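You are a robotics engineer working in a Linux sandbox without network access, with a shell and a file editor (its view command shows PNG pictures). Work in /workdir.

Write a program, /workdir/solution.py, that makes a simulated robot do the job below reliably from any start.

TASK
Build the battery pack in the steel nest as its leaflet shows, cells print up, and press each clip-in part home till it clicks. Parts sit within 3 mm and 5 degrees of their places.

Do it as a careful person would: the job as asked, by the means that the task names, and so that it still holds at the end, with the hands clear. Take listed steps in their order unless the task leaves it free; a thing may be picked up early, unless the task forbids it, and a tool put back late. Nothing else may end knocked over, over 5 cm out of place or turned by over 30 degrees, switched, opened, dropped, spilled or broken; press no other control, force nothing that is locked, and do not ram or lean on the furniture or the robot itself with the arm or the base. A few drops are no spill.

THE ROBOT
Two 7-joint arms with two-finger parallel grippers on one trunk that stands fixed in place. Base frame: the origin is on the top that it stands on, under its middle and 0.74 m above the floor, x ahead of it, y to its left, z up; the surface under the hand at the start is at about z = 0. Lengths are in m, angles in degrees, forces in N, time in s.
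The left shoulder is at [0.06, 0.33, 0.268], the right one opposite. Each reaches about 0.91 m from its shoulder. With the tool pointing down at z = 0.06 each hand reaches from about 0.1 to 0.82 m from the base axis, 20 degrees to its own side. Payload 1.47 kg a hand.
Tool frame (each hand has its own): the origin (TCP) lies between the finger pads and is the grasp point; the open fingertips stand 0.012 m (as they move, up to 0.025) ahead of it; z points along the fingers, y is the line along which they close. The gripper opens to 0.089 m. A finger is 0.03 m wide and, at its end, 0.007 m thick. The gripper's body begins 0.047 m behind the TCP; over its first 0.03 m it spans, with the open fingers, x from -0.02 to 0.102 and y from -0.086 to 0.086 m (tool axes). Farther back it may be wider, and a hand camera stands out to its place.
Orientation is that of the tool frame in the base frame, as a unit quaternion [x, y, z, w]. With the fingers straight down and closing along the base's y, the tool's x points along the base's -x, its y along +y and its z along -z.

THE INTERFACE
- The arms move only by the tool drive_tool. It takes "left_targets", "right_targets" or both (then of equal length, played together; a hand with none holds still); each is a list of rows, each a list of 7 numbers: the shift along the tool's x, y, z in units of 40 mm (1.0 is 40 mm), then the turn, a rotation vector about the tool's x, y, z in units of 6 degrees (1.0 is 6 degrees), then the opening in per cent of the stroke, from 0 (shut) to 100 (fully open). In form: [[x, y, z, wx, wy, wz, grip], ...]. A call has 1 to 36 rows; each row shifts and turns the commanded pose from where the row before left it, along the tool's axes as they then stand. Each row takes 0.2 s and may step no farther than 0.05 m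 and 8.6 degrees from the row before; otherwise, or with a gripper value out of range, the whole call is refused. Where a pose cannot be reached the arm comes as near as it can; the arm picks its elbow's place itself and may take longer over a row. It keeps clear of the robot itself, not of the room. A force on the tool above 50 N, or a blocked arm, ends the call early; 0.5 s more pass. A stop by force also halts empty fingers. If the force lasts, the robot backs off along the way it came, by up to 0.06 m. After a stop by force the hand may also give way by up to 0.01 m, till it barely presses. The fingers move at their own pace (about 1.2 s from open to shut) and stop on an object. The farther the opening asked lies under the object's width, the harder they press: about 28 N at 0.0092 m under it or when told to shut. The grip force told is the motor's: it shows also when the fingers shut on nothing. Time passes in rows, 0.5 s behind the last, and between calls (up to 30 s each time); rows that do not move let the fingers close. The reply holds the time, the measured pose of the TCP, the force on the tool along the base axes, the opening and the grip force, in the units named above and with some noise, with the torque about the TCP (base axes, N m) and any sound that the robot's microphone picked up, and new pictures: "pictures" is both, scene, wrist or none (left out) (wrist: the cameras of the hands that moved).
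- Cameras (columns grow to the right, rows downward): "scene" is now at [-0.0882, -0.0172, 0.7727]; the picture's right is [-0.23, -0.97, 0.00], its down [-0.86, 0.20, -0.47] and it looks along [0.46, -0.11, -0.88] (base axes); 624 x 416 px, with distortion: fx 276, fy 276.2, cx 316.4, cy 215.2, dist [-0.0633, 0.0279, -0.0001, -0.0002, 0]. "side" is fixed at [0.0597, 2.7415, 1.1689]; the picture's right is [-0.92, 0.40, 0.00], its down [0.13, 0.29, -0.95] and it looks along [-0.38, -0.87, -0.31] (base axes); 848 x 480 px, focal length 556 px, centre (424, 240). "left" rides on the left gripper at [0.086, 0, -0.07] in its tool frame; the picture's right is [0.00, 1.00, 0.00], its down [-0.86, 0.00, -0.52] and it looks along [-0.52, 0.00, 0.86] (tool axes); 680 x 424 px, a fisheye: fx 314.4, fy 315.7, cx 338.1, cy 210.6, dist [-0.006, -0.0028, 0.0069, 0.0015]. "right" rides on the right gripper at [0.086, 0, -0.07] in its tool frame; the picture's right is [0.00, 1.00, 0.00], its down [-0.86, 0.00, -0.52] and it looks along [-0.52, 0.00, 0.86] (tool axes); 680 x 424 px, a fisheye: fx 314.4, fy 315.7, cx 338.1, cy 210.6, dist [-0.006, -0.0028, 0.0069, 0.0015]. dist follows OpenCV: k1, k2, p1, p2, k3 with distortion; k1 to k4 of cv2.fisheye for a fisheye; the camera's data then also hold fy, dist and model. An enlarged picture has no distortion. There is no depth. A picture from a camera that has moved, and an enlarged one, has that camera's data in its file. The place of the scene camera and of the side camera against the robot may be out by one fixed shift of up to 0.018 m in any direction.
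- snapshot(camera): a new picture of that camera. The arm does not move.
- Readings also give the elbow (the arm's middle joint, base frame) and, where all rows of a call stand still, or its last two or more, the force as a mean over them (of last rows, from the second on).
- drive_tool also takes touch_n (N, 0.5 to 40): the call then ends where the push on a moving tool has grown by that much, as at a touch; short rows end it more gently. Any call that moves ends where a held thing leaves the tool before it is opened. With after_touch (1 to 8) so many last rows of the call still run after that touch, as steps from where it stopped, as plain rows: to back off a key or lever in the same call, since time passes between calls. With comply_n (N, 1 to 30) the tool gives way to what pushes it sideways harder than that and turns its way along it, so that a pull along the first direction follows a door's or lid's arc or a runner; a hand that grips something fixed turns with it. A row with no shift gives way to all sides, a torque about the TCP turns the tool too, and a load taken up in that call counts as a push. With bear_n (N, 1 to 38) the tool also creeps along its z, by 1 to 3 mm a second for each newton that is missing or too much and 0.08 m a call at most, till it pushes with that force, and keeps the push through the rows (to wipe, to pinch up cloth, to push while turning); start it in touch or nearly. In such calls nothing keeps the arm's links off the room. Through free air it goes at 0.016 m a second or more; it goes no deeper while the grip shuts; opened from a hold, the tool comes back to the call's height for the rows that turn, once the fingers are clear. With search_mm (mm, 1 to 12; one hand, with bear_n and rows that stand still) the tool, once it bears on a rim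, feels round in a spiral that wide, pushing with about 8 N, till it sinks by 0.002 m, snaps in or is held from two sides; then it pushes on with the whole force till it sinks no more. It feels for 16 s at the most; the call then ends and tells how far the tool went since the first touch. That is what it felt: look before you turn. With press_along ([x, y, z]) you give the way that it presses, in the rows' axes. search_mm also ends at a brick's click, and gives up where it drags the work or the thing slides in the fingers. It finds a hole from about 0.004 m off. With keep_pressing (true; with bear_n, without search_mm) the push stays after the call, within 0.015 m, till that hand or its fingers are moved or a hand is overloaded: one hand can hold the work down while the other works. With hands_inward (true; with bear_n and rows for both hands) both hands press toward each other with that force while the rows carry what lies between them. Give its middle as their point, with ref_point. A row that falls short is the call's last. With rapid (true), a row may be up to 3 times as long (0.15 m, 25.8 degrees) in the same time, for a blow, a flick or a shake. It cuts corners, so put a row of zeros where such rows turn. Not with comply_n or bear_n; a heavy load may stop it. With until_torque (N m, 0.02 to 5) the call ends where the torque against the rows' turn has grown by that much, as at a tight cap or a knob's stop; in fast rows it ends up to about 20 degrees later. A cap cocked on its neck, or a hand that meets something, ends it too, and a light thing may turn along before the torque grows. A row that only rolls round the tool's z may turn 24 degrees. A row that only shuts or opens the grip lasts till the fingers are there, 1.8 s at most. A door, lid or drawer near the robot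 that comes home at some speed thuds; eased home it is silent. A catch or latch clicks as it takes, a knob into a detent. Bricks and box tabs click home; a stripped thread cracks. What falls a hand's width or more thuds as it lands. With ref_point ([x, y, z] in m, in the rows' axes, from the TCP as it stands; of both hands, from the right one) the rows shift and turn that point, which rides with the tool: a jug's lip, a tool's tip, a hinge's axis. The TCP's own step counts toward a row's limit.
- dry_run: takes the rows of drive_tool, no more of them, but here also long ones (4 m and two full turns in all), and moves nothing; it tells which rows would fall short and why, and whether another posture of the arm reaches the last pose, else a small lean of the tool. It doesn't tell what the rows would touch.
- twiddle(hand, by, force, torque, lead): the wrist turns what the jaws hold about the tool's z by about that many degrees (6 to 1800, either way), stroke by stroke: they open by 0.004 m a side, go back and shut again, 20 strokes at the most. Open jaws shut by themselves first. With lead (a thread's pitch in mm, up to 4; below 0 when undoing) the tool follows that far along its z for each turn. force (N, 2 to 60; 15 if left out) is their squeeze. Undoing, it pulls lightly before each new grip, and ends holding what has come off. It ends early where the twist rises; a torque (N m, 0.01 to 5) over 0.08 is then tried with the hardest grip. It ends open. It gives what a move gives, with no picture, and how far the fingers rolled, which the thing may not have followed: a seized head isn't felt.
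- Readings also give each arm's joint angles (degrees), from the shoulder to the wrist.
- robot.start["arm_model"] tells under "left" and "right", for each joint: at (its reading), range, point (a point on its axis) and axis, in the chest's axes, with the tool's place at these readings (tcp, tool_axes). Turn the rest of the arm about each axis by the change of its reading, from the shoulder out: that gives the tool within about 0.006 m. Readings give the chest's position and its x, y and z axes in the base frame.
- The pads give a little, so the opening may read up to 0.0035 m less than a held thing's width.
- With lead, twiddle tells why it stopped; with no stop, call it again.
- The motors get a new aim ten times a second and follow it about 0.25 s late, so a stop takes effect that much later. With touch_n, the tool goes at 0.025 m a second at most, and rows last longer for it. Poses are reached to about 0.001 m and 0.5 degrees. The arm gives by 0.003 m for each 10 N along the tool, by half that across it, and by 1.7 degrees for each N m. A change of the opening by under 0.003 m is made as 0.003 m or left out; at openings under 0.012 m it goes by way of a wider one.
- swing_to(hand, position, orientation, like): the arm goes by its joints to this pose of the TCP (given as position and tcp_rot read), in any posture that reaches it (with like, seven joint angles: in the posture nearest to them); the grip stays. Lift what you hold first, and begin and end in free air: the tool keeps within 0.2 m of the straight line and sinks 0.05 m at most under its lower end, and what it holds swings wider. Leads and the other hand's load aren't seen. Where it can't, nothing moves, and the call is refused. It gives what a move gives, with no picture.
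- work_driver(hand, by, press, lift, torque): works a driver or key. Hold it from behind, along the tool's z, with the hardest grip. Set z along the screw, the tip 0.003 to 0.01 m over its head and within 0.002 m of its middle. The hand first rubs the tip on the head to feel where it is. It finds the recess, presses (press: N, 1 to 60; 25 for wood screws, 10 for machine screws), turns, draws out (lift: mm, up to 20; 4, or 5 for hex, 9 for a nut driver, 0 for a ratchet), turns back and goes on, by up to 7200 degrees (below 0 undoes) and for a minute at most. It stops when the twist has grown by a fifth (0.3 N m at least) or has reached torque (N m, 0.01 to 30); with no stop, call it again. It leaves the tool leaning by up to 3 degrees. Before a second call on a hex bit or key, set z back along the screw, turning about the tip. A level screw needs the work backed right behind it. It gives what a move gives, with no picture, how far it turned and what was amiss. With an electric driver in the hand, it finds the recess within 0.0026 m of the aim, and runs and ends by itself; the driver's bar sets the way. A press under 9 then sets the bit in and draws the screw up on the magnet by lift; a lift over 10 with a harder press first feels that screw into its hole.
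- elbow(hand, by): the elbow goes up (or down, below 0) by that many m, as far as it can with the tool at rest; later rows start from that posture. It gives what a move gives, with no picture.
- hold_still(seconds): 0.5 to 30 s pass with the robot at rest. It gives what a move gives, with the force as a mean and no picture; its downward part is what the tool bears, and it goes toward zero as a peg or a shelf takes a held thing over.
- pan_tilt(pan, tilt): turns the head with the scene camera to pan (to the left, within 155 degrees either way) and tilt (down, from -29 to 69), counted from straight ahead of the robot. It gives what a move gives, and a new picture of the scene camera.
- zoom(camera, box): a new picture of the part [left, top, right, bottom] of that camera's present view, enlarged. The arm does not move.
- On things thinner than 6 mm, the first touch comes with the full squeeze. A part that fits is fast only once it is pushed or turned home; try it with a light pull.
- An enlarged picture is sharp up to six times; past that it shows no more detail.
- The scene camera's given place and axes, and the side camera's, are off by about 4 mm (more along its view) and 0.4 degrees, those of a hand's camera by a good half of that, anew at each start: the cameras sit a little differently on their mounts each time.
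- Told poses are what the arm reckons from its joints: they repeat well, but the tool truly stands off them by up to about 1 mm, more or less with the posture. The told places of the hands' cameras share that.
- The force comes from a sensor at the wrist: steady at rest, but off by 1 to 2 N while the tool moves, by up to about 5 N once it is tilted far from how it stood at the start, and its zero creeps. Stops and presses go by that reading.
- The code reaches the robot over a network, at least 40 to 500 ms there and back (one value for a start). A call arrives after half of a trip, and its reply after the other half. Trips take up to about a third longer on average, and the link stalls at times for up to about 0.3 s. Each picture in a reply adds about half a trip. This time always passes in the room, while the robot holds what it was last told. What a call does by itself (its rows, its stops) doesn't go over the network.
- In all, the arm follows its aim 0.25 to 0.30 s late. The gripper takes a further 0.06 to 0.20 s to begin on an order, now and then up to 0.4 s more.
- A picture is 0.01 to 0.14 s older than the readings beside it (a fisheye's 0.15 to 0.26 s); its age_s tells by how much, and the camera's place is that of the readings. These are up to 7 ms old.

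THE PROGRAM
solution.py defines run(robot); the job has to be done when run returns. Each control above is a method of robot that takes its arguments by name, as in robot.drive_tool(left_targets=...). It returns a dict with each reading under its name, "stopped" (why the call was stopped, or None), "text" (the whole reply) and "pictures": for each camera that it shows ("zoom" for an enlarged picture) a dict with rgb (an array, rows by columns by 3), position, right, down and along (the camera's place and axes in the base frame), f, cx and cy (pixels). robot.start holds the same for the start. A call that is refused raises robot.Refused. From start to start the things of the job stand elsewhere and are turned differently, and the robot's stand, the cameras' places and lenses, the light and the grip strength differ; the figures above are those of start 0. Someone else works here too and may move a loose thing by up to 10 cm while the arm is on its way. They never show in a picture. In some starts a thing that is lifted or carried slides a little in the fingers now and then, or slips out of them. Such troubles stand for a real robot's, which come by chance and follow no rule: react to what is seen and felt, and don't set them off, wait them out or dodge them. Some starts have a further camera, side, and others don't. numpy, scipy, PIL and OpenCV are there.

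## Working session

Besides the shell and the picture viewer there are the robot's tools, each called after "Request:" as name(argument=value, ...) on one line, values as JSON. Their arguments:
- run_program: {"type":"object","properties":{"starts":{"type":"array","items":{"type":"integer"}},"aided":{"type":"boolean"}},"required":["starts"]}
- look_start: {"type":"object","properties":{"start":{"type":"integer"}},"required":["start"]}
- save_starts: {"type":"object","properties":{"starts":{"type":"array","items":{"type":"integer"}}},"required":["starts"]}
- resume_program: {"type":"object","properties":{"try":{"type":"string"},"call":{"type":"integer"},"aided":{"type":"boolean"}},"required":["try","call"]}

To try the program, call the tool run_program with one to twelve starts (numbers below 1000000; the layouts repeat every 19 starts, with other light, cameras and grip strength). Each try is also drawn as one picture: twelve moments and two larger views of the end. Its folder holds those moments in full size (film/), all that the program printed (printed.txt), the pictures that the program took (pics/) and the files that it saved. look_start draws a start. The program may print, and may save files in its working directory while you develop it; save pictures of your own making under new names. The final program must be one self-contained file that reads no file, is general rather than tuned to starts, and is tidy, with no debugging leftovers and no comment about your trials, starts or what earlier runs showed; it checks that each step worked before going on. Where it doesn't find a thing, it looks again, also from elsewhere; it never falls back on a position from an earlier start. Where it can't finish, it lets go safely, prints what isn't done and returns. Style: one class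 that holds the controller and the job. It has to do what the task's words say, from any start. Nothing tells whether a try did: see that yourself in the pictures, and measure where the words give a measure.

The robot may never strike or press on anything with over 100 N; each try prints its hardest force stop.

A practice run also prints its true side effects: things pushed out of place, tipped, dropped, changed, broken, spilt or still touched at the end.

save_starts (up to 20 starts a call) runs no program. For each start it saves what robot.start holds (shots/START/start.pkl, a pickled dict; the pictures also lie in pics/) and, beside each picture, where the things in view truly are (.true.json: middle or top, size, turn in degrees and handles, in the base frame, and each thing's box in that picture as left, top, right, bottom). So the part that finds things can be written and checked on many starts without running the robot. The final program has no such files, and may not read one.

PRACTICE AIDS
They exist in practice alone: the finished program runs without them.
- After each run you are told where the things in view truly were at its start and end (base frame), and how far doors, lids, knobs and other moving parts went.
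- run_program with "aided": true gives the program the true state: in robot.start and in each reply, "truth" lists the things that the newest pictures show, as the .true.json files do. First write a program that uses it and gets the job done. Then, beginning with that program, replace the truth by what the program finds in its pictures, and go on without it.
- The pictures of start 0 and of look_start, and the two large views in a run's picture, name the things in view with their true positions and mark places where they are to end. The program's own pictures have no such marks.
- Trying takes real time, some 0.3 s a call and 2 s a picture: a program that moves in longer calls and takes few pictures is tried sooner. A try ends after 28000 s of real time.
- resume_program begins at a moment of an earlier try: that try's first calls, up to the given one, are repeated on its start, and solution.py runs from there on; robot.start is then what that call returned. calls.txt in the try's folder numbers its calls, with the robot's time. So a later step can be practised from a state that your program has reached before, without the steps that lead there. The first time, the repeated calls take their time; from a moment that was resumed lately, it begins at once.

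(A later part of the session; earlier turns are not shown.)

Request:
run_program(starts=[39,41,42,45,47,48,49,52,54,55], aided=true)

```text
start 39: the program ran to its end; ended at 1268 s after 843 calls; force stops 0; side effects: none; picture: runs/017_start39/film.png
truly, at the start (base frame, m): pack chassis middle [0.217, 0.191, 0.023], turned -117.0 degrees; pack cell middle [0.143, -0.141, 0.005], turned -84.0 degrees; spacer pad middle [0.384, -0.214, 0.018], turned -84.0 degrees; pack cell middle [0.299, -0.241, 0.013], turned -90.0 degrees; protection board middle [0.447, -0.24, 0.021], turned -90.0 degrees; tab bridge middle [0.245, -0.277, 0.013], turned -71.0 degrees; terminal block middle [0.388, -0.368, 0.012], turned -90.0 degrees; fuse middle [0.346, -0.305, 0.011], turned 43.0 degrees; pack cover middle [0.451, 0.055, 0.023], turned 80.0 degrees; terminal cap middle [0.5, -0.35, 0.01], turned 121.0 degrees; pack kit board middle [0.335, -0.08, 0.008], turned -90.0 degrees; assembly nest middle [0.27, -0.08, 0.018], turned -90.0 degrees; pack leaflet middle [0.648, -0.05, 0.133], turned -88.0 degrees; new anvil middle [0.365, 0.25, 0.019], turned -90.0 degrees; anvil holder middle [0.365, 0.25, 0.005], turned -90.0 degrees; stop bar middle [0.293, 0.4, 0.096], turned -90.0 degrees
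truly, at the end (base frame, m): pack chassis middle [0.27, -0.079, 0.038], turned -90.0 degrees; pack cell middle [0.27, -0.054, 0.051], turned -90.0 degrees; spacer pad middle [0.27, -0.051, 0.043], turned -90.0 degrees; pack cell middle [0.27, -0.054, 0.036], turned -90.0 degrees; protection board middle [0.27, -0.127, 0.039], turned -90.0 degrees; tab bridge middle [0.27, -0.102, 0.043], turned -90.0 degrees; terminal block middle [0.27, -0.135, 0.053], turned -91.0 degrees; fuse middle [0.27, -0.122, 0.054], turned 84.0 degrees; pack cover middle [0.451, 0.055, 0.023], turned 80.0 degrees; terminal cap middle [0.501, -0.35, 0.01], turned 120.0 degrees; folded work t-shirt middle [0.124, -0.829, 0.029], turned -89.0 degrees; work t-shirt middle [0.134, -0.544, 0.046], its own corners (two of the hem, then the upper outer ends) [[0.092, -0.641, 0.002], [0.11, -0.61, 0.002], [0.174, -0.641, 0.031], [0.16, -0.639, 0.004]], the middle of its top edge [0.156, -0.485, 0.079], 12% lying open; folded work t-shirt middle [0.141, -0.824, 0.009], turned -91.0 degrees; stop bar middle [0.293, 0.4, 0.096], turned -90.0 degrees; upper die shoe middle [0.287, 0.4, 0.073], turned -90.0 degrees; knurled nut middle [0.242, 0.4, 0.055], turned -90.0 degrees
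Not done: fuse, cover, terminal cap
calls 843 real 1209s home 7

start 41: the program ran to its end; ended at 1281 s after 842 calls; force stops 0; side effects: none; picture: runs/017_start41/film.png
truly, at the start (base frame, m): pack chassis middle [0.191, 0.074, 0.023], turned 165.0 degrees; pack cell middle [0.112, -0.194, 0.005], turned -110.0 degrees; spacer pad middle [0.353, -0.285, 0.015], turned 58.0 degrees; pack cell middle [0.299, -0.291, 0.013], turned -90.0 degrees; protection board middle [0.447, -0.29, 0.021], turned -90.0 degrees; tab bridge middle [0.232, -0.301, 0.013], turned -174.0 degrees; terminal block middle [0.453, -0.36, 0.014], turned -162.0 degrees; fuse middle [0.191, -0.162, 0.011], turned -159.0 degrees; pack cover middle [0.442, -0.153, 0.023], turned 148.0 degrees; terminal cap middle [0.409, -0.396, 0.014], turned -174.0 degrees; pack leaflet middle [0.659, -0.136, 0.133], turned -92.0 degrees; pack kit board middle [0.335, -0.13, 0.008], turned -90.0 degrees; assembly nest middle [0.27, -0.13, 0.018], turned -90.0 degrees; new anvil middle [0.365, 0.2, 0.019], turned -90.0 degrees; anvil holder middle [0.365, 0.2, 0.005], turned -90.0 degrees; work t-shirt middle [0.134, -0.594, 0.046], its own corners (two of the hem, then the upper outer ends) [[0.092, -0.691, 0.002], [0.11, -0.66, 0.002], [0.174, -0.691, 0.031], [0.16, -0.689, 0.004]], the middle of its top edge [0.156, -0.535, 0.079], 12% lying open
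truly, at the end (base frame, m): pack chassis middle [0.271, -0.129, 0.038], turned -90.0 degrees; pack cell middle [0.271, -0.104, 0.051], turned -90.0 degrees; spacer pad middle [0.271, -0.102, 0.043], turned 90.0 degrees; pack cell middle [0.271, -0.104, 0.036], turned -90.0 degrees; protection board middle [0.271, -0.177, 0.039], turned -90.0 degrees; tab bridge middle [0.271, -0.151, 0.043], turned -89.0 degrees; terminal block middle [0.271, -0.185, 0.053], turned -90.0 degrees; pack cover middle [0.271, -0.129, 0.046], turned -90.0 degrees; terminal cap middle [0.271, -0.185, 0.068], turned -90.0 degrees; work t-shirt middle [0.134, -0.594, 0.046], its own corners (two of the hem, then the upper outer ends) [[0.092, -0.691, 0.002], [0.11, -0.66, 0.002], [0.174, -0.691, 0.031], [0.16, -0.689, 0.004]], the middle of its top edge [0.156, -0.535, 0.079], 12% lying open; folded work t-shirt middle [0.124, -0.879, 0.029], turned -89.0 degrees; folded work t-shirt middle [0.141, -0.874, 0.009], turned -91.0 degrees
The pack is built.
calls 842 real 1258s home 10

start 42: the program ran to its end; ended at 1168 s after 717 calls; force stops 0; side effects: none; picture: runs/017_start42/film.png
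truly, at the start (base frame, m): pack chassis middle [0.175, 0.112, 0.022], turned -45.0 degrees; pack cell middle [0.159, -0.115, 0.01], turned 160.0 degrees; spacer pad middle [0.448, -0.074, 0.01], turned -79.0 degrees; pack cell middle [0.299, -0.241, 0.013], turned -90.0 degrees; protection board middle [0.447, -0.24, 0.021], turned -90.0 degrees; tab bridge middle [0.224, -0.244, 0.013], turned -141.0 degrees; terminal block middle [0.367, -0.33, 0.025], turned -90.0 degrees; fuse middle [0.496, -0.322, 0.003], turned 86.0 degrees; pack cover middle [0.382, 0.068, 0.023], turned 165.0 degrees; terminal cap middle [0.419, -0.337, 0.014], turned 25.0 degrees; pack kit board middle [0.335, -0.08, 0.008], turned -90.0 degrees; assembly nest middle [0.27, -0.08, 0.018], turned -90.0 degrees; new anvil middle [0.365, 0.25, 0.019], turned -90.0 degrees; pack leaflet middle [0.628, -0.153, 0.133], turned -89.0 degrees; anvil holder middle [0.365, 0.25, 0.005], turned -90.0 degrees; stop bar middle [0.293, 0.4, 0.096], turned -90.0 degrees
truly, at the end (base frame, m): pack chassis middle [0.271, -0.079, 0.038], turned -90.0 degrees; pack cell middle [0.271, -0.054, 0.051], turned -90.0 degrees; spacer pad middle [0.271, -0.051, 0.043], turned -90.0 degrees; pack cell middle [0.271, -0.054, 0.036], turned -90.0 degrees; protection board middle [0.271, -0.127, 0.039], turned -90.0 degrees; tab bridge middle [0.271, -0.101, 0.043], turned -90.0 degrees; terminal block middle [0.271, -0.135, 0.053], turned -90.0 degrees; fuse middle [0.271, -0.118, 0.053], turned 89.0 degrees; pack cover middle [0.382, 0.068, 0.023], turned 165.0 degrees; terminal cap middle [0.419, -0.337, 0.014], turned 25.0 degrees; folded work t-shirt middle [0.124, -0.829, 0.029], turned -89.0 degrees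; work t-shirt middle [0.134, -0.544, 0.046], its own corners (two of the hem, then the upper outer ends) [[0.092, -0.641, 0.002], [0.11, -0.61, 0.002], [0.174, -0.641, 0.031], [0.16, -0.639, 0.004]], the middle of its top edge [0.156, -0.485, 0.079], 12% lying open; folded work t-shirt middle [0.141, -0.824, 0.009], turned -91.0 degrees; stop bar middle [0.293, 0.4, 0.096], turned -90.0 degrees; upper die shoe middle [0.287, 0.4, 0.073], turned -90.0 degrees; knurled nut middle [0.242, 0.4, 0.055], turned -90.0 degrees
Not done: fuse, cover, terminal cap
calls 717 real 1096s home 7

start 45: the program ran to its end; ended at 1464 s after 899 calls; force stops 0; side effects: none; picture: runs/017_start45/film.png
truly, at the start (base frame, m): pack chassis middle [0.2, 0.113, 0.023], turned -112.0 degrees; pack cell middle [0.136, -0.211, 0.005], turned 169.0 degrees; spacer pad middle [0.365, -0.196, 0.016], turned -53.0 degrees; pack cell middle [0.299, -0.241, 0.013], turned -90.0 degrees; protection board middle [0.447, -0.24, 0.021], turned -90.0 degrees; tab bridge middle [0.195, -0.313, 0.013], turned 178.0 degrees; terminal block middle [0.462, -0.367, 0.012], turned -90.0 degrees; fuse middle [0.319, -0.336, 0.011], turned 68.0 degrees; pack cover middle [0.45, 0.033, 0.023], turned -72.0 degrees; terminal cap middle [0.494, -0.319, 0.01], turned -152.0 degrees; pack leaflet middle [0.645, -0.127, 0.133], turned -87.0 degrees; pack kit board middle [0.335, -0.08, 0.008], turned -90.0 degrees; assembly nest middle [0.27, -0.08, 0.018], turned -90.0 degrees; work t-shirt middle [0.134, -0.544, 0.046], its own corners (two of the hem, then the upper outer ends) [[0.092, -0.641, 0.002], [0.11, -0.61, 0.002], [0.174, -0.641, 0.031], [0.16, -0.639, 0.004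]], the middle of its top edge [0.156, -0.485, 0.079], 12% lying open; new anvil middle [0.365, 0.25, 0.019], turned -90.0 degrees; anvil holder middle [0.365, 0.25, 0.005], turned -90.0 degrees
truly, at the end (base frame, m): pack chassis middle [0.271, -0.079, 0.038], turned -90.0 degrees; pack cell middle [0.271, -0.053, 0.051], turned -89.0 degrees; spacer pad middle [0.272, -0.05, 0.043], turned -90.0 degrees; pack cell middle [0.272, -0.054, 0.036], turned -90.0 degrees; protection board middle [0.271, -0.127, 0.039], turned -90.0 degrees; tab bridge middle [0.271, -0.101, 0.043], turned -91.0 degrees; terminal block middle [0.272, -0.135, 0.053], turned -90.0 degrees; fuse middle [0.271, -0.117, 0.048], turned -90.0 degrees; pack cover middle [0.271, -0.079, 0.046], turned -90.0 degrees; terminal cap middle [0.272, -0.135, 0.068], turned 90.0 degrees; folded work t-shirt middle [0.124, -0.829, 0.029], turned -89.0 degrees; work t-shirt middle [0.134, -0.543, 0.045], its own corners (two of the hem, then the upper outer ends) [[0.092, -0.641, 0.002], [0.11, -0.61, 0.002], [0.174, -0.641, 0.031], [0.16, -0.639, 0.004]], the middle of its top edge [0.158, -0.483, 0.077], 12% lying open; folded work t-shirt middle [0.141, -0.824, 0.009], turned -91.0 degrees; stop bar middle [0.293, 0.4, 0.096], turned -90.0 degrees; upper die shoe middle [0.287, 0.4, 0.073], turned -90.0 degrees; knurled nut middle [0.242, 0.4, 0.055], turned -90.0 degrees
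The pack is built.
calls 899 real 1654s home 10

start 47: the program ran to its end; ended at 1504 s after 970 calls; force stops 1, the hardest at 50 N; side effects: none; picture: runs/017_start47/film.png
truly, at the start (base frame, m): pack chassis middle [0.26, -0.136, 0.023], turned -74.0 degrees; pack cell middle [0.046, -0.575, 0.005], turned -12.0 degrees; spacer pad middle [0.362, -0.578, 0.016], turned 1.0 degrees; pack cell middle [0.299, -0.541, 0.013], turned -90.0 degrees; protection board middle [0.447, -0.54, 0.021], turned -90.0 degrees; tab bridge middle [0.031, -0.445, 0.005], turned -16.0 degrees; terminal block middle [0.394, -0.674, 0.006], turned 171.0 degrees; fuse middle [0.338, -0.651, 0.011], turned 6.0 degrees; pack cover middle [0.443, -0.365, 0.023], turned -120.0 degrees; terminal cap middle [0.473, -0.691, 0.006], turned -84.0 degrees; work t-shirt middle [0.134, -0.844, 0.046], its own corners (two of the hem, then the upper outer ends) [[0.092, -0.941, 0.002], [0.11, -0.91, 0.002], [0.173, -0.941, 0.031], [0.16, -0.939, 0.004]], the middle of its top edge [0.156, -0.785, 0.079], 12% lying open; new anvil middle [0.365, -0.05, 0.019], turned -90.0 degrees; anvil holder middle [0.365, -0.05, 0.005], turned -90.0 degrees; die leaflet middle [0.604, 0.1, 0.133], turned -90.0 degrees; stop bar middle [0.293, 0.1, 0.096], turned -90.0 degrees; upper die shoe middle [0.287, 0.1, 0.073], turned -90.0 degrees
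truly, at the end (base frame, m): pack chassis middle [0.271, -0.38, 0.038], turned -90.0 degrees; pack cell middle [0.271, -0.355, 0.051], turned -90.0 degrees; spacer pad middle [0.271, -0.353, 0.043], turned 90.0 degrees; pack cell middle [0.271, -0.356, 0.036], turned -90.0 degrees; protection board middle [0.271, -0.428, 0.039], turned -90.0 degrees; tab bridge middle [0.271, -0.403, 0.043], turned -91.0 degrees; terminal block middle [0.271, -0.436, 0.053], turned -90.0 degrees; fuse middle [0.271, -0.419, 0.047], turned 89.0 degrees; pack cover middle [0.271, -0.38, 0.046], turned -90.0 degrees; terminal cap middle [0.271, -0.436, 0.068], turned 90.0 degrees; work t-shirt middle [0.134, -0.844, 0.046], its own corners (two of the hem, then the upper outer ends) [[0.092, -0.941, 0.002], [0.11, -0.91, 0.002], [0.173, -0.941, 0.03], [0.16, -0.939, 0.004]], the middle of its top edge [0.156, -0.785, 0.079], 12% lying open
The pack is built.
calls 970 real 1464s home 10

start 48: the program ran to its end; ended at 1763 s after 1046 calls; force stops 0; side effects: none; picture: runs/017_start48/film.png
truly, at the start (base frame, m): pack chassis middle [0.384, 0.18, 0.023], turned -170.0 degrees; pack cell middle [0.048, -0.168, 0.005], turned 33.0 degrees; spacer pad middle [0.46, -0.107, 0.01], turned 63.0 degrees; pack cell middle [0.299, -0.241, 0.013], turned -90.0 degrees; protection board middle [0.447, -0.24, 0.021], turned -90.0 degrees; tab bridge middle [0.168, -0.186, 0.005], turned -85.0 degrees; terminal block middle [0.422, -0.369, 0.01], turned -90.0 degrees; fuse middle [0.173, -0.068, 0.003], turned 167.0 degrees; pack cover middle [0.415, 0.031, 0.023], turned -55.0 degrees; terminal cap middle [0.484, -0.309, 0.014], turned -173.0 degrees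; pack kit board middle [0.335, -0.08, 0.008], turned -90.0 degrees; assembly nest middle [0.27, -0.08, 0.018], turned -90.0 degrees; pack leaflet middle [0.645, -0.049, 0.133], turned -94.0 degrees; new anvil middle [0.365, 0.25, 0.019], turned -90.0 degrees; anvil holder middle [0.365, 0.25, 0.005], turned -90.0 degrees; stop bar middle [0.293, 0.4, 0.096], turned -90.0 degrees
truly, at the end (base frame, m): pack chassis middle [0.271, -0.079, 0.038], turned -90.0 degrees; pack cell middle [0.271, -0.054, 0.051], turned -90.0 degrees; spacer pad middle [0.272, -0.051, 0.043], turned 90.0 degrees; pack cell middle [0.271, -0.054, 0.036], turned -90.0 degrees; protection board middle [0.271, -0.127, 0.039], turned -90.0 degrees; tab bridge middle [0.271, -0.101, 0.043], turned -90.0 degrees; terminal block middle [0.271, -0.135, 0.053], turned -90.0 degrees; fuse middle [0.271, -0.118, 0.047], turned 90.0 degrees; pack cover middle [0.271, -0.079, 0.046], turned -90.0 degrees; terminal cap middle [0.271, -0.135, 0.068], turned -89.0 degrees; folded work t-shirt middle [0.124, -0.829, 0.029], turned -89.0 degrees; work t-shirt middle [0.134, -0.544, 0.046], its own corners (two of the hem, then the upper outer ends) [[0.092, -0.641, 0.002], [0.11, -0.61, 0.002], [0.174, -0.641, 0.031], [0.16, -0.639, 0.004]], the middle of its top edge [0.156, -0.485, 0.079], 12% lying open; folded work t-shirt middle [0.141, -0.824, 0.009], turned -91.0 degrees; stop bar middle [0.293, 0.4, 0.096], turned -90.0 degrees; upper die shoe middle [0.287, 0.4, 0.073], turned -90.0 degrees; knurled nut middle [0.242, 0.4, 0.055], turned -90.0 degrees
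The pack is built.
calls 1046 real 1589s home 10

start 49: the program ran to its end; ended at 1361 s after 823 calls; force stops 0; side effects: none; picture: runs/017_start49/film.png
truly, at the start (base frame, m): pack chassis middle [0.175, 0.036, 0.022], turned 12.0 degrees; pack cell middle [0.213, -0.339, 0.013], turned 85.0 degrees; spacer pad middle [0.416, -0.087, 0.01], turned -168.0 degrees; pack cell middle [0.301, -0.276, 0.013], turned 40.0 degrees; protection board middle [0.447, -0.29, 0.021], turned -90.0 degrees; tab bridge middle [0.129, -0.225, 0.005], turned 174.0 degrees; terminal block middle [0.367, -0.38, 0.025], turned -90.0 degrees; fuse middle [0.493, -0.391, 0.007], turned -25.0 degrees; pack cover middle [0.369, 0.094, 0.023], turned 83.0 degrees; terminal cap middle [0.457, -0.416, 0.011], turned 34.0 degrees; pack leaflet middle [0.657, -0.123, 0.133], turned -86.0 degrees; new anvil middle [0.365, 0.2, 0.019], turned -90.0 degrees; die leaflet middle [0.604, 0.35, 0.133], turned -90.0 degrees; anvil holder middle [0.365, 0.2, 0.005], turned -90.0 degrees; pack kit board middle [0.335, -0.13, 0.008], turned -90.0 degrees; assembly nest middle [0.27, -0.13, 0.018], turned -90.0 degrees
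truly, at the end (base frame, m): pack chassis middle [0.271, -0.13, 0.038], turned -90.0 degrees; pack cell middle [0.27, -0.105, 0.051], turned -90.0 degrees; spacer pad middle [0.27, -0.102, 0.043], turned -90.0 degrees; pack cell middle [0.271, -0.104, 0.036], turned -90.0 degrees; protection board middle [0.27, -0.178, 0.039], turned -90.0 degrees; terminal block middle [0.27, -0.186, 0.053], turned -90.0 degrees; fuse middle [0.27, -0.168, 0.047], turned 90.0 degrees; pack cover middle [0.271, -0.13, 0.046], turned -90.0 degrees; terminal cap middle [0.27, -0.186, 0.068], turned -90.0 degrees; work t-shirt middle [0.134, -0.594, 0.046], its own corners (two of the hem, then the upper outer ends) [[0.092, -0.691, 0.002], [0.11, -0.66, 0.002], [0.173, -0.691, 0.031], [0.16, -0.689, 0.004]], the middle of its top edge [0.156, -0.535, 0.079], 12% lying open; folded work t-shirt middle [0.124, -0.879, 0.029], turned -89.0 degrees; folded work t-shirt middle [0.141, -0.874, 0.009], turned -91.0 degrees
The pack is built.
calls 823 real 1317s home 10

start 52: the program ran to its end; ended at 1250 s after 748 calls; force stops 0; side effects: none; picture: runs/017_start52/film.png
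truly, at the start (base frame, m): pack chassis middle [0.263, 0.21, 0.022], turned 52.0 degrees; pack cell middle [0.185, -0.233, 0.013], turned 37.0 degrees; spacer pad middle [0.395, -0.143, 0.01], turned 78.0 degrees; pack cell middle [0.299, -0.241, 0.013], turned -90.0 degrees; protection board middle [0.447, -0.24, 0.021], turned -90.0 degrees; tab bridge middle [0.199, -0.401, 0.005], turned 153.0 degrees; terminal block middle [0.328, -0.332, 0.014], turned -156.0 degrees; fuse middle [0.351, -0.365, 0.007], turned -90.0 degrees; pack cover middle [0.405, 0.009, 0.023], turned 62.0 degrees; terminal cap middle [0.475, -0.342, 0.014], turned 21.0 degrees; pack leaflet middle [0.65, -0.11, 0.133], turned -83.0 degrees; pack kit board middle [0.335, -0.08, 0.008], turned -90.0 degrees; assembly nest middle [0.27, -0.08, 0.018], turned -90.0 degrees; new anvil middle [0.365, 0.25, 0.019], turned -90.0 degrees; anvil holder middle [0.365, 0.25, 0.005], turned -90.0 degrees
truly, at the end (base frame, m): pack chassis middle [0.271, -0.079, 0.038], turned -90.0 degrees; pack cell middle [0.271, -0.054, 0.051], turned -90.0 degrees; spacer pad middle [0.271, -0.052, 0.043], turned 90.0 degrees; pack cell middle [0.271, -0.054, 0.036], turned -90.0 degrees; protection board middle [0.271, -0.127, 0.039], turned -91.0 degrees; tab bridge middle [0.271, -0.102, 0.043], turned -90.0 degrees; terminal block middle [0.271, -0.135, 0.053], turned -90.0 degrees; fuse middle [0.271, -0.119, 0.054], turned 89.0 degrees; pack cover middle [0.405, 0.009, 0.023], turned 62.0 degrees; terminal cap middle [0.476, -0.342, 0.014], turned 21.0 degrees; folded work t-shirt middle [0.124, -0.829, 0.029], turned -89.0 degrees; work t-shirt middle [0.134, -0.544, 0.046], its own corners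 (two of the hem, then the upper outer ends) [[0.092, -0.641, 0.002], [0.11, -0.61, 0.002], [0.174, -0.641, 0.031], [0.16, -0.639, 0.004]], the middle of its top edge [0.156, -0.485, 0.079], 12% lying open; folded work t-shirt middle [0.141, -0.824, 0.009], turned -91.0 degrees; stop bar middle [0.293, 0.4, 0.096], turned -90.0 degrees; upper die shoe middle [0.287, 0.4, 0.073], turned -90.0 degrees; knurled nut middle [0.242, 0.4, 0.055], turned -90.0 degrees
Not done: fuse, cover, terminal cap
calls 748 real 1183s home 7

start 54: the program ran to its end; ended at 1472 s after 856 calls; force stops 0; side effects: none; picture: runs/017_start54/film.png
truly, at the start (base frame, m): pack chassis middle [0.246, 0.18, 0.023], turned 47.0 degrees; pack cell middle [0.16, -0.122, 0.01], turned -148.0 degrees; spacer pad middle [0.37, -0.208, 0.018], turned 83.0 degrees; pack cell middle [0.299, -0.241, 0.013], turned -90.0 degrees; protection board middle [0.447, -0.24, 0.021], turned -90.0 degrees; tab bridge middle [0.259, -0.33, 0.013], turned -135.0 degrees; terminal block middle [0.367, -0.33, 0.025], turned -90.0 degrees; fuse middle [0.429, -0.306, 0.011], turned 84.0 degrees; pack cover middle [0.456, -0.034, 0.023], turned -114.0 degrees; terminal cap middle [0.422, -0.355, 0.014], turned -25.0 degrees; pack kit board middle [0.335, -0.08, 0.008], turned -90.0 degrees; pack leaflet middle [0.657, -0.148, 0.133], turned -84.0 degrees; assembly nest middle [0.27, -0.08, 0.018], turned -90.0 degrees; new anvil middle [0.365, 0.25, 0.019], turned -90.0 degrees; anvil holder middle [0.365, 0.25, 0.005], turned -90.0 degrees; work t-shirt middle [0.134, -0.544, 0.046], its own corners (two of the hem, then the upper outer ends) [[0.092, -0.641, 0.002], [0.11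, -0.61, 0.002], [0.174, -0.641, 0.031], [0.16, -0.639, 0.004]], the middle of its top edge [0.156, -0.485, 0.079], 12% lying open
truly, at the end (base frame, m): pack chassis middle [0.271, -0.079, 0.038], turned -90.0 degrees; pack cell middle [0.271, -0.054, 0.051], turned -89.0 degrees; spacer pad middle [0.271, -0.051, 0.043], turned 90.0 degrees; pack cell middle [0.271, -0.054, 0.036], turned -90.0 degrees; protection board middle [0.271, -0.127, 0.039], turned -90.0 degrees; tab bridge middle [0.271, -0.101, 0.043], turned -90.0 degrees; terminal block middle [0.271, -0.135, 0.053], turned -90.0 degrees; fuse middle [0.271, -0.118, 0.047], turned 90.0 degrees; pack cover middle [0.271, -0.079, 0.046], turned -90.0 degrees; terminal cap middle [0.271, -0.135, 0.068], turned 90.0 degrees; folded work t-shirt middle [0.124, -0.829, 0.029], turned -89.0 degrees; work t-shirt middle [0.134, -0.544, 0.046], its own corners (two of the hem, then the upper outer ends) [[0.092, -0.641, 0.002], [0.11, -0.61, 0.002], [0.174, -0.641, 0.031], [0.16, -0.639, 0.004]], the middle of its top edge [0.156, -0.485, 0.079], 12% lying open; folded work t-shirt middle [0.141, -0.824, 0.009], turned -91.0 degrees; stop bar middle [0.293, 0.4, 0.096], turned -90.0 degrees; upper die shoe middle [0.287, 0.4, 0.073], turned -90.0 degrees; knurled nut middle [0.242, 0.4, 0.055], turned -90.0 degrees
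The pack is built.
calls 856 real 1397s home 10

start 55: the program ran to its end; ended at 1579 s after 1384 calls; force stops 5, the hardest at 60 N; side effects: pressed on the robot itself with the arm or base; picture: runs/017_start55/film.png
truly, at the start (base frame, m): pack chassis middle [0.177, -0.005, 0.022], turned 33.0 degrees; pack cell middle [0.108, -0.468, 0.005], turned -131.0 degrees; spacer pad middle [0.433, -0.265, 0.01], turned 46.0 degrees; pack cell middle [0.299, -0.341, 0.013], turned -90.0 degrees; protection board middle [0.447, -0.34, 0.021], turned -90.0 degrees; tab bridge middle [0.062, -0.221, 0.005], turned 30.0 degrees; terminal block middle [0.313, -0.406, 0.014], turned -156.0 degrees; fuse middle [0.399, -0.463, 0.009], turned -90.0 degrees; pack cover middle [0.34, 0.025, 0.023], turned -90.0 degrees; terminal cap middle [0.34, -0.469, 0.011], turned -117.0 degrees; pack leaflet middle [0.626, -0.201, 0.133], turned -93.0 degrees; new anvil middle [0.365, 0.15, 0.019], turned -90.0 degrees; anvil holder middle [0.365, 0.15, 0.005], turned -90.0 degrees; pack kit board middle [0.335, -0.18, 0.008], turned -90.0 degrees; work t-shirt middle [0.134, -0.644, 0.046], its own corners (two of the hem, then the upper outer ends) [[0.092, -0.741, 0.002], [0.11, -0.71, 0.002], [0.174, -0.741, 0.031], [0.16, -0.739, 0.004]], the middle of its top edge [0.156, -0.585, 0.079], 12% lying open; assembly nest middle [0.27, -0.18, 0.018], turned -90.0 degrees
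truly, at the end (base frame, m): pack chassis middle [0.271, -0.179, 0.038], turned -90.0 degrees; pack cell middle [0.271, -0.155, 0.051], turned -90.0 degrees; spacer pad middle [0.271, -0.151, 0.043], turned 90.0 degrees; pack cell middle [0.271, -0.154, 0.036], turned -90.0 degrees; protection board middle [0.271, -0.227, 0.039], turned -90.0 degrees; tab bridge middle [0.062, -0.221, 0.005], turned 30.0 degrees; terminal block middle [0.313, -0.406, 0.014], turned -157.0 degrees; fuse middle [0.399, -0.463, 0.008], turned -90.0 degrees; pack cover middle [0.34, 0.025, 0.023], turned -90.0 degrees; terminal cap middle [0.341, -0.468, 0.01], turned -115.0 degrees; work t-shirt middle [0.134, -0.644, 0.046], its own corners (two of the hem, then the upper outer ends) [[0.092, -0.741, 0.002], [0.11, -0.71, 0.002], [0.174, -0.741, 0.031], [0.16, -0.739, 0.004]], the middle of its top edge [0.156, -0.585, 0.079], 12% lying open; folded work t-shirt middle [0.124, -0.929, 0.029], turned -89.0 degrees; folded work t-shirt middle [0.141, -0.924, 0.009], turned -91.0 degrees
Not done: tab bridge, terminal block, fuse, cover, terminal cap
calls 1384 real 1528s home 5
```

```bash
cd /workdir; ls; ls dev dev/src; cat dev/lg.sh; wc -l dev/src/*
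```

```text
dev
pics
runs
shots
solution.py
start0
dev:
a.png
b.png
base0.py
bund.py
bundle.py
cal.pkl
cal2.pkl
core0.py
data.py
e1.py
e10.py
e2.py
e3.py
e4.py
e5.py
e6.py
e7.py
e8.py
e9.py
edit.py
fit1.pkl
fit1.py
fit2.py
fits0.pkl
fits1.pkl
harness.py
items.pkl
lg.sh
lst.py
m0.png
m1.png
mj.py
mk.py
ml.py
mlog.py
models0.py
mont.py
o0.txt
o1.txt
old55.py
p1.py
p10.py
p11.py
p12.py
p13.py
p13f.py
p14.py
p15.py
p16.py
p17.py
p18.py
p19.py
p2.py
p20.py
p21.py
p22.py
p3.py
p4.py
p5.py
p6.py
p7.py
p8.py
p9.py
r3.py
rect.py
rect2.py
scenes.pkl
src
src_014
t_collect.py
t_fing.py
t_reach.py
white.pkl

dev/src:
00_geometry.py
10_shapes.py
15_grips.py
20_pictures.py
30_class.py
40_arm.py
50_camera.py
55_match.py
60_find.py
70_plan.py
80_handle.py
90_job.py
#!/bin/bash
# lg.sh rundir from-pattern [maxchars]
sed -n "/$2/,\$p" /workdir/runs/$1*/log.txt | grep -v "<locate\|fit inspect.*\] *d\[ *-\?0\. \+-\?0\. \+-\?0\.\]\|fit <genexpr> o[0-9]* e0.[89]\|<install\|^ *locate(\|^ *bring(" | sed -e 's/^ *//' -e "s/drive {'touch_n': \([0-9.]*\)}/t\1/" -e "s/drive {'bear_n': \([0-9.]*\)}/b\1/" -e 's/  */ /g' -e 's/\[ /[/g' -e 's/ \]/]/g' | grep -v "^feel(right) -> 0$" | cut -c1-200 | head -c ${3:-6000}
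   72 dev/src/00_geometry.py
  258 dev/src/10_shapes.py
  101 dev/src/15_grips.py
  123 dev/src/20_pictures.py
   19 dev/src/30_class.py
  236 dev/src/40_arm.py
   78 dev/src/50_camera.py
  135 dev/src/55_match.py
  133 dev/src/60_find.py
  116 dev/src/70_plan.py
  237 dev/src/80_handle.py
   89 dev/src/90_job.py
 1597 total
```

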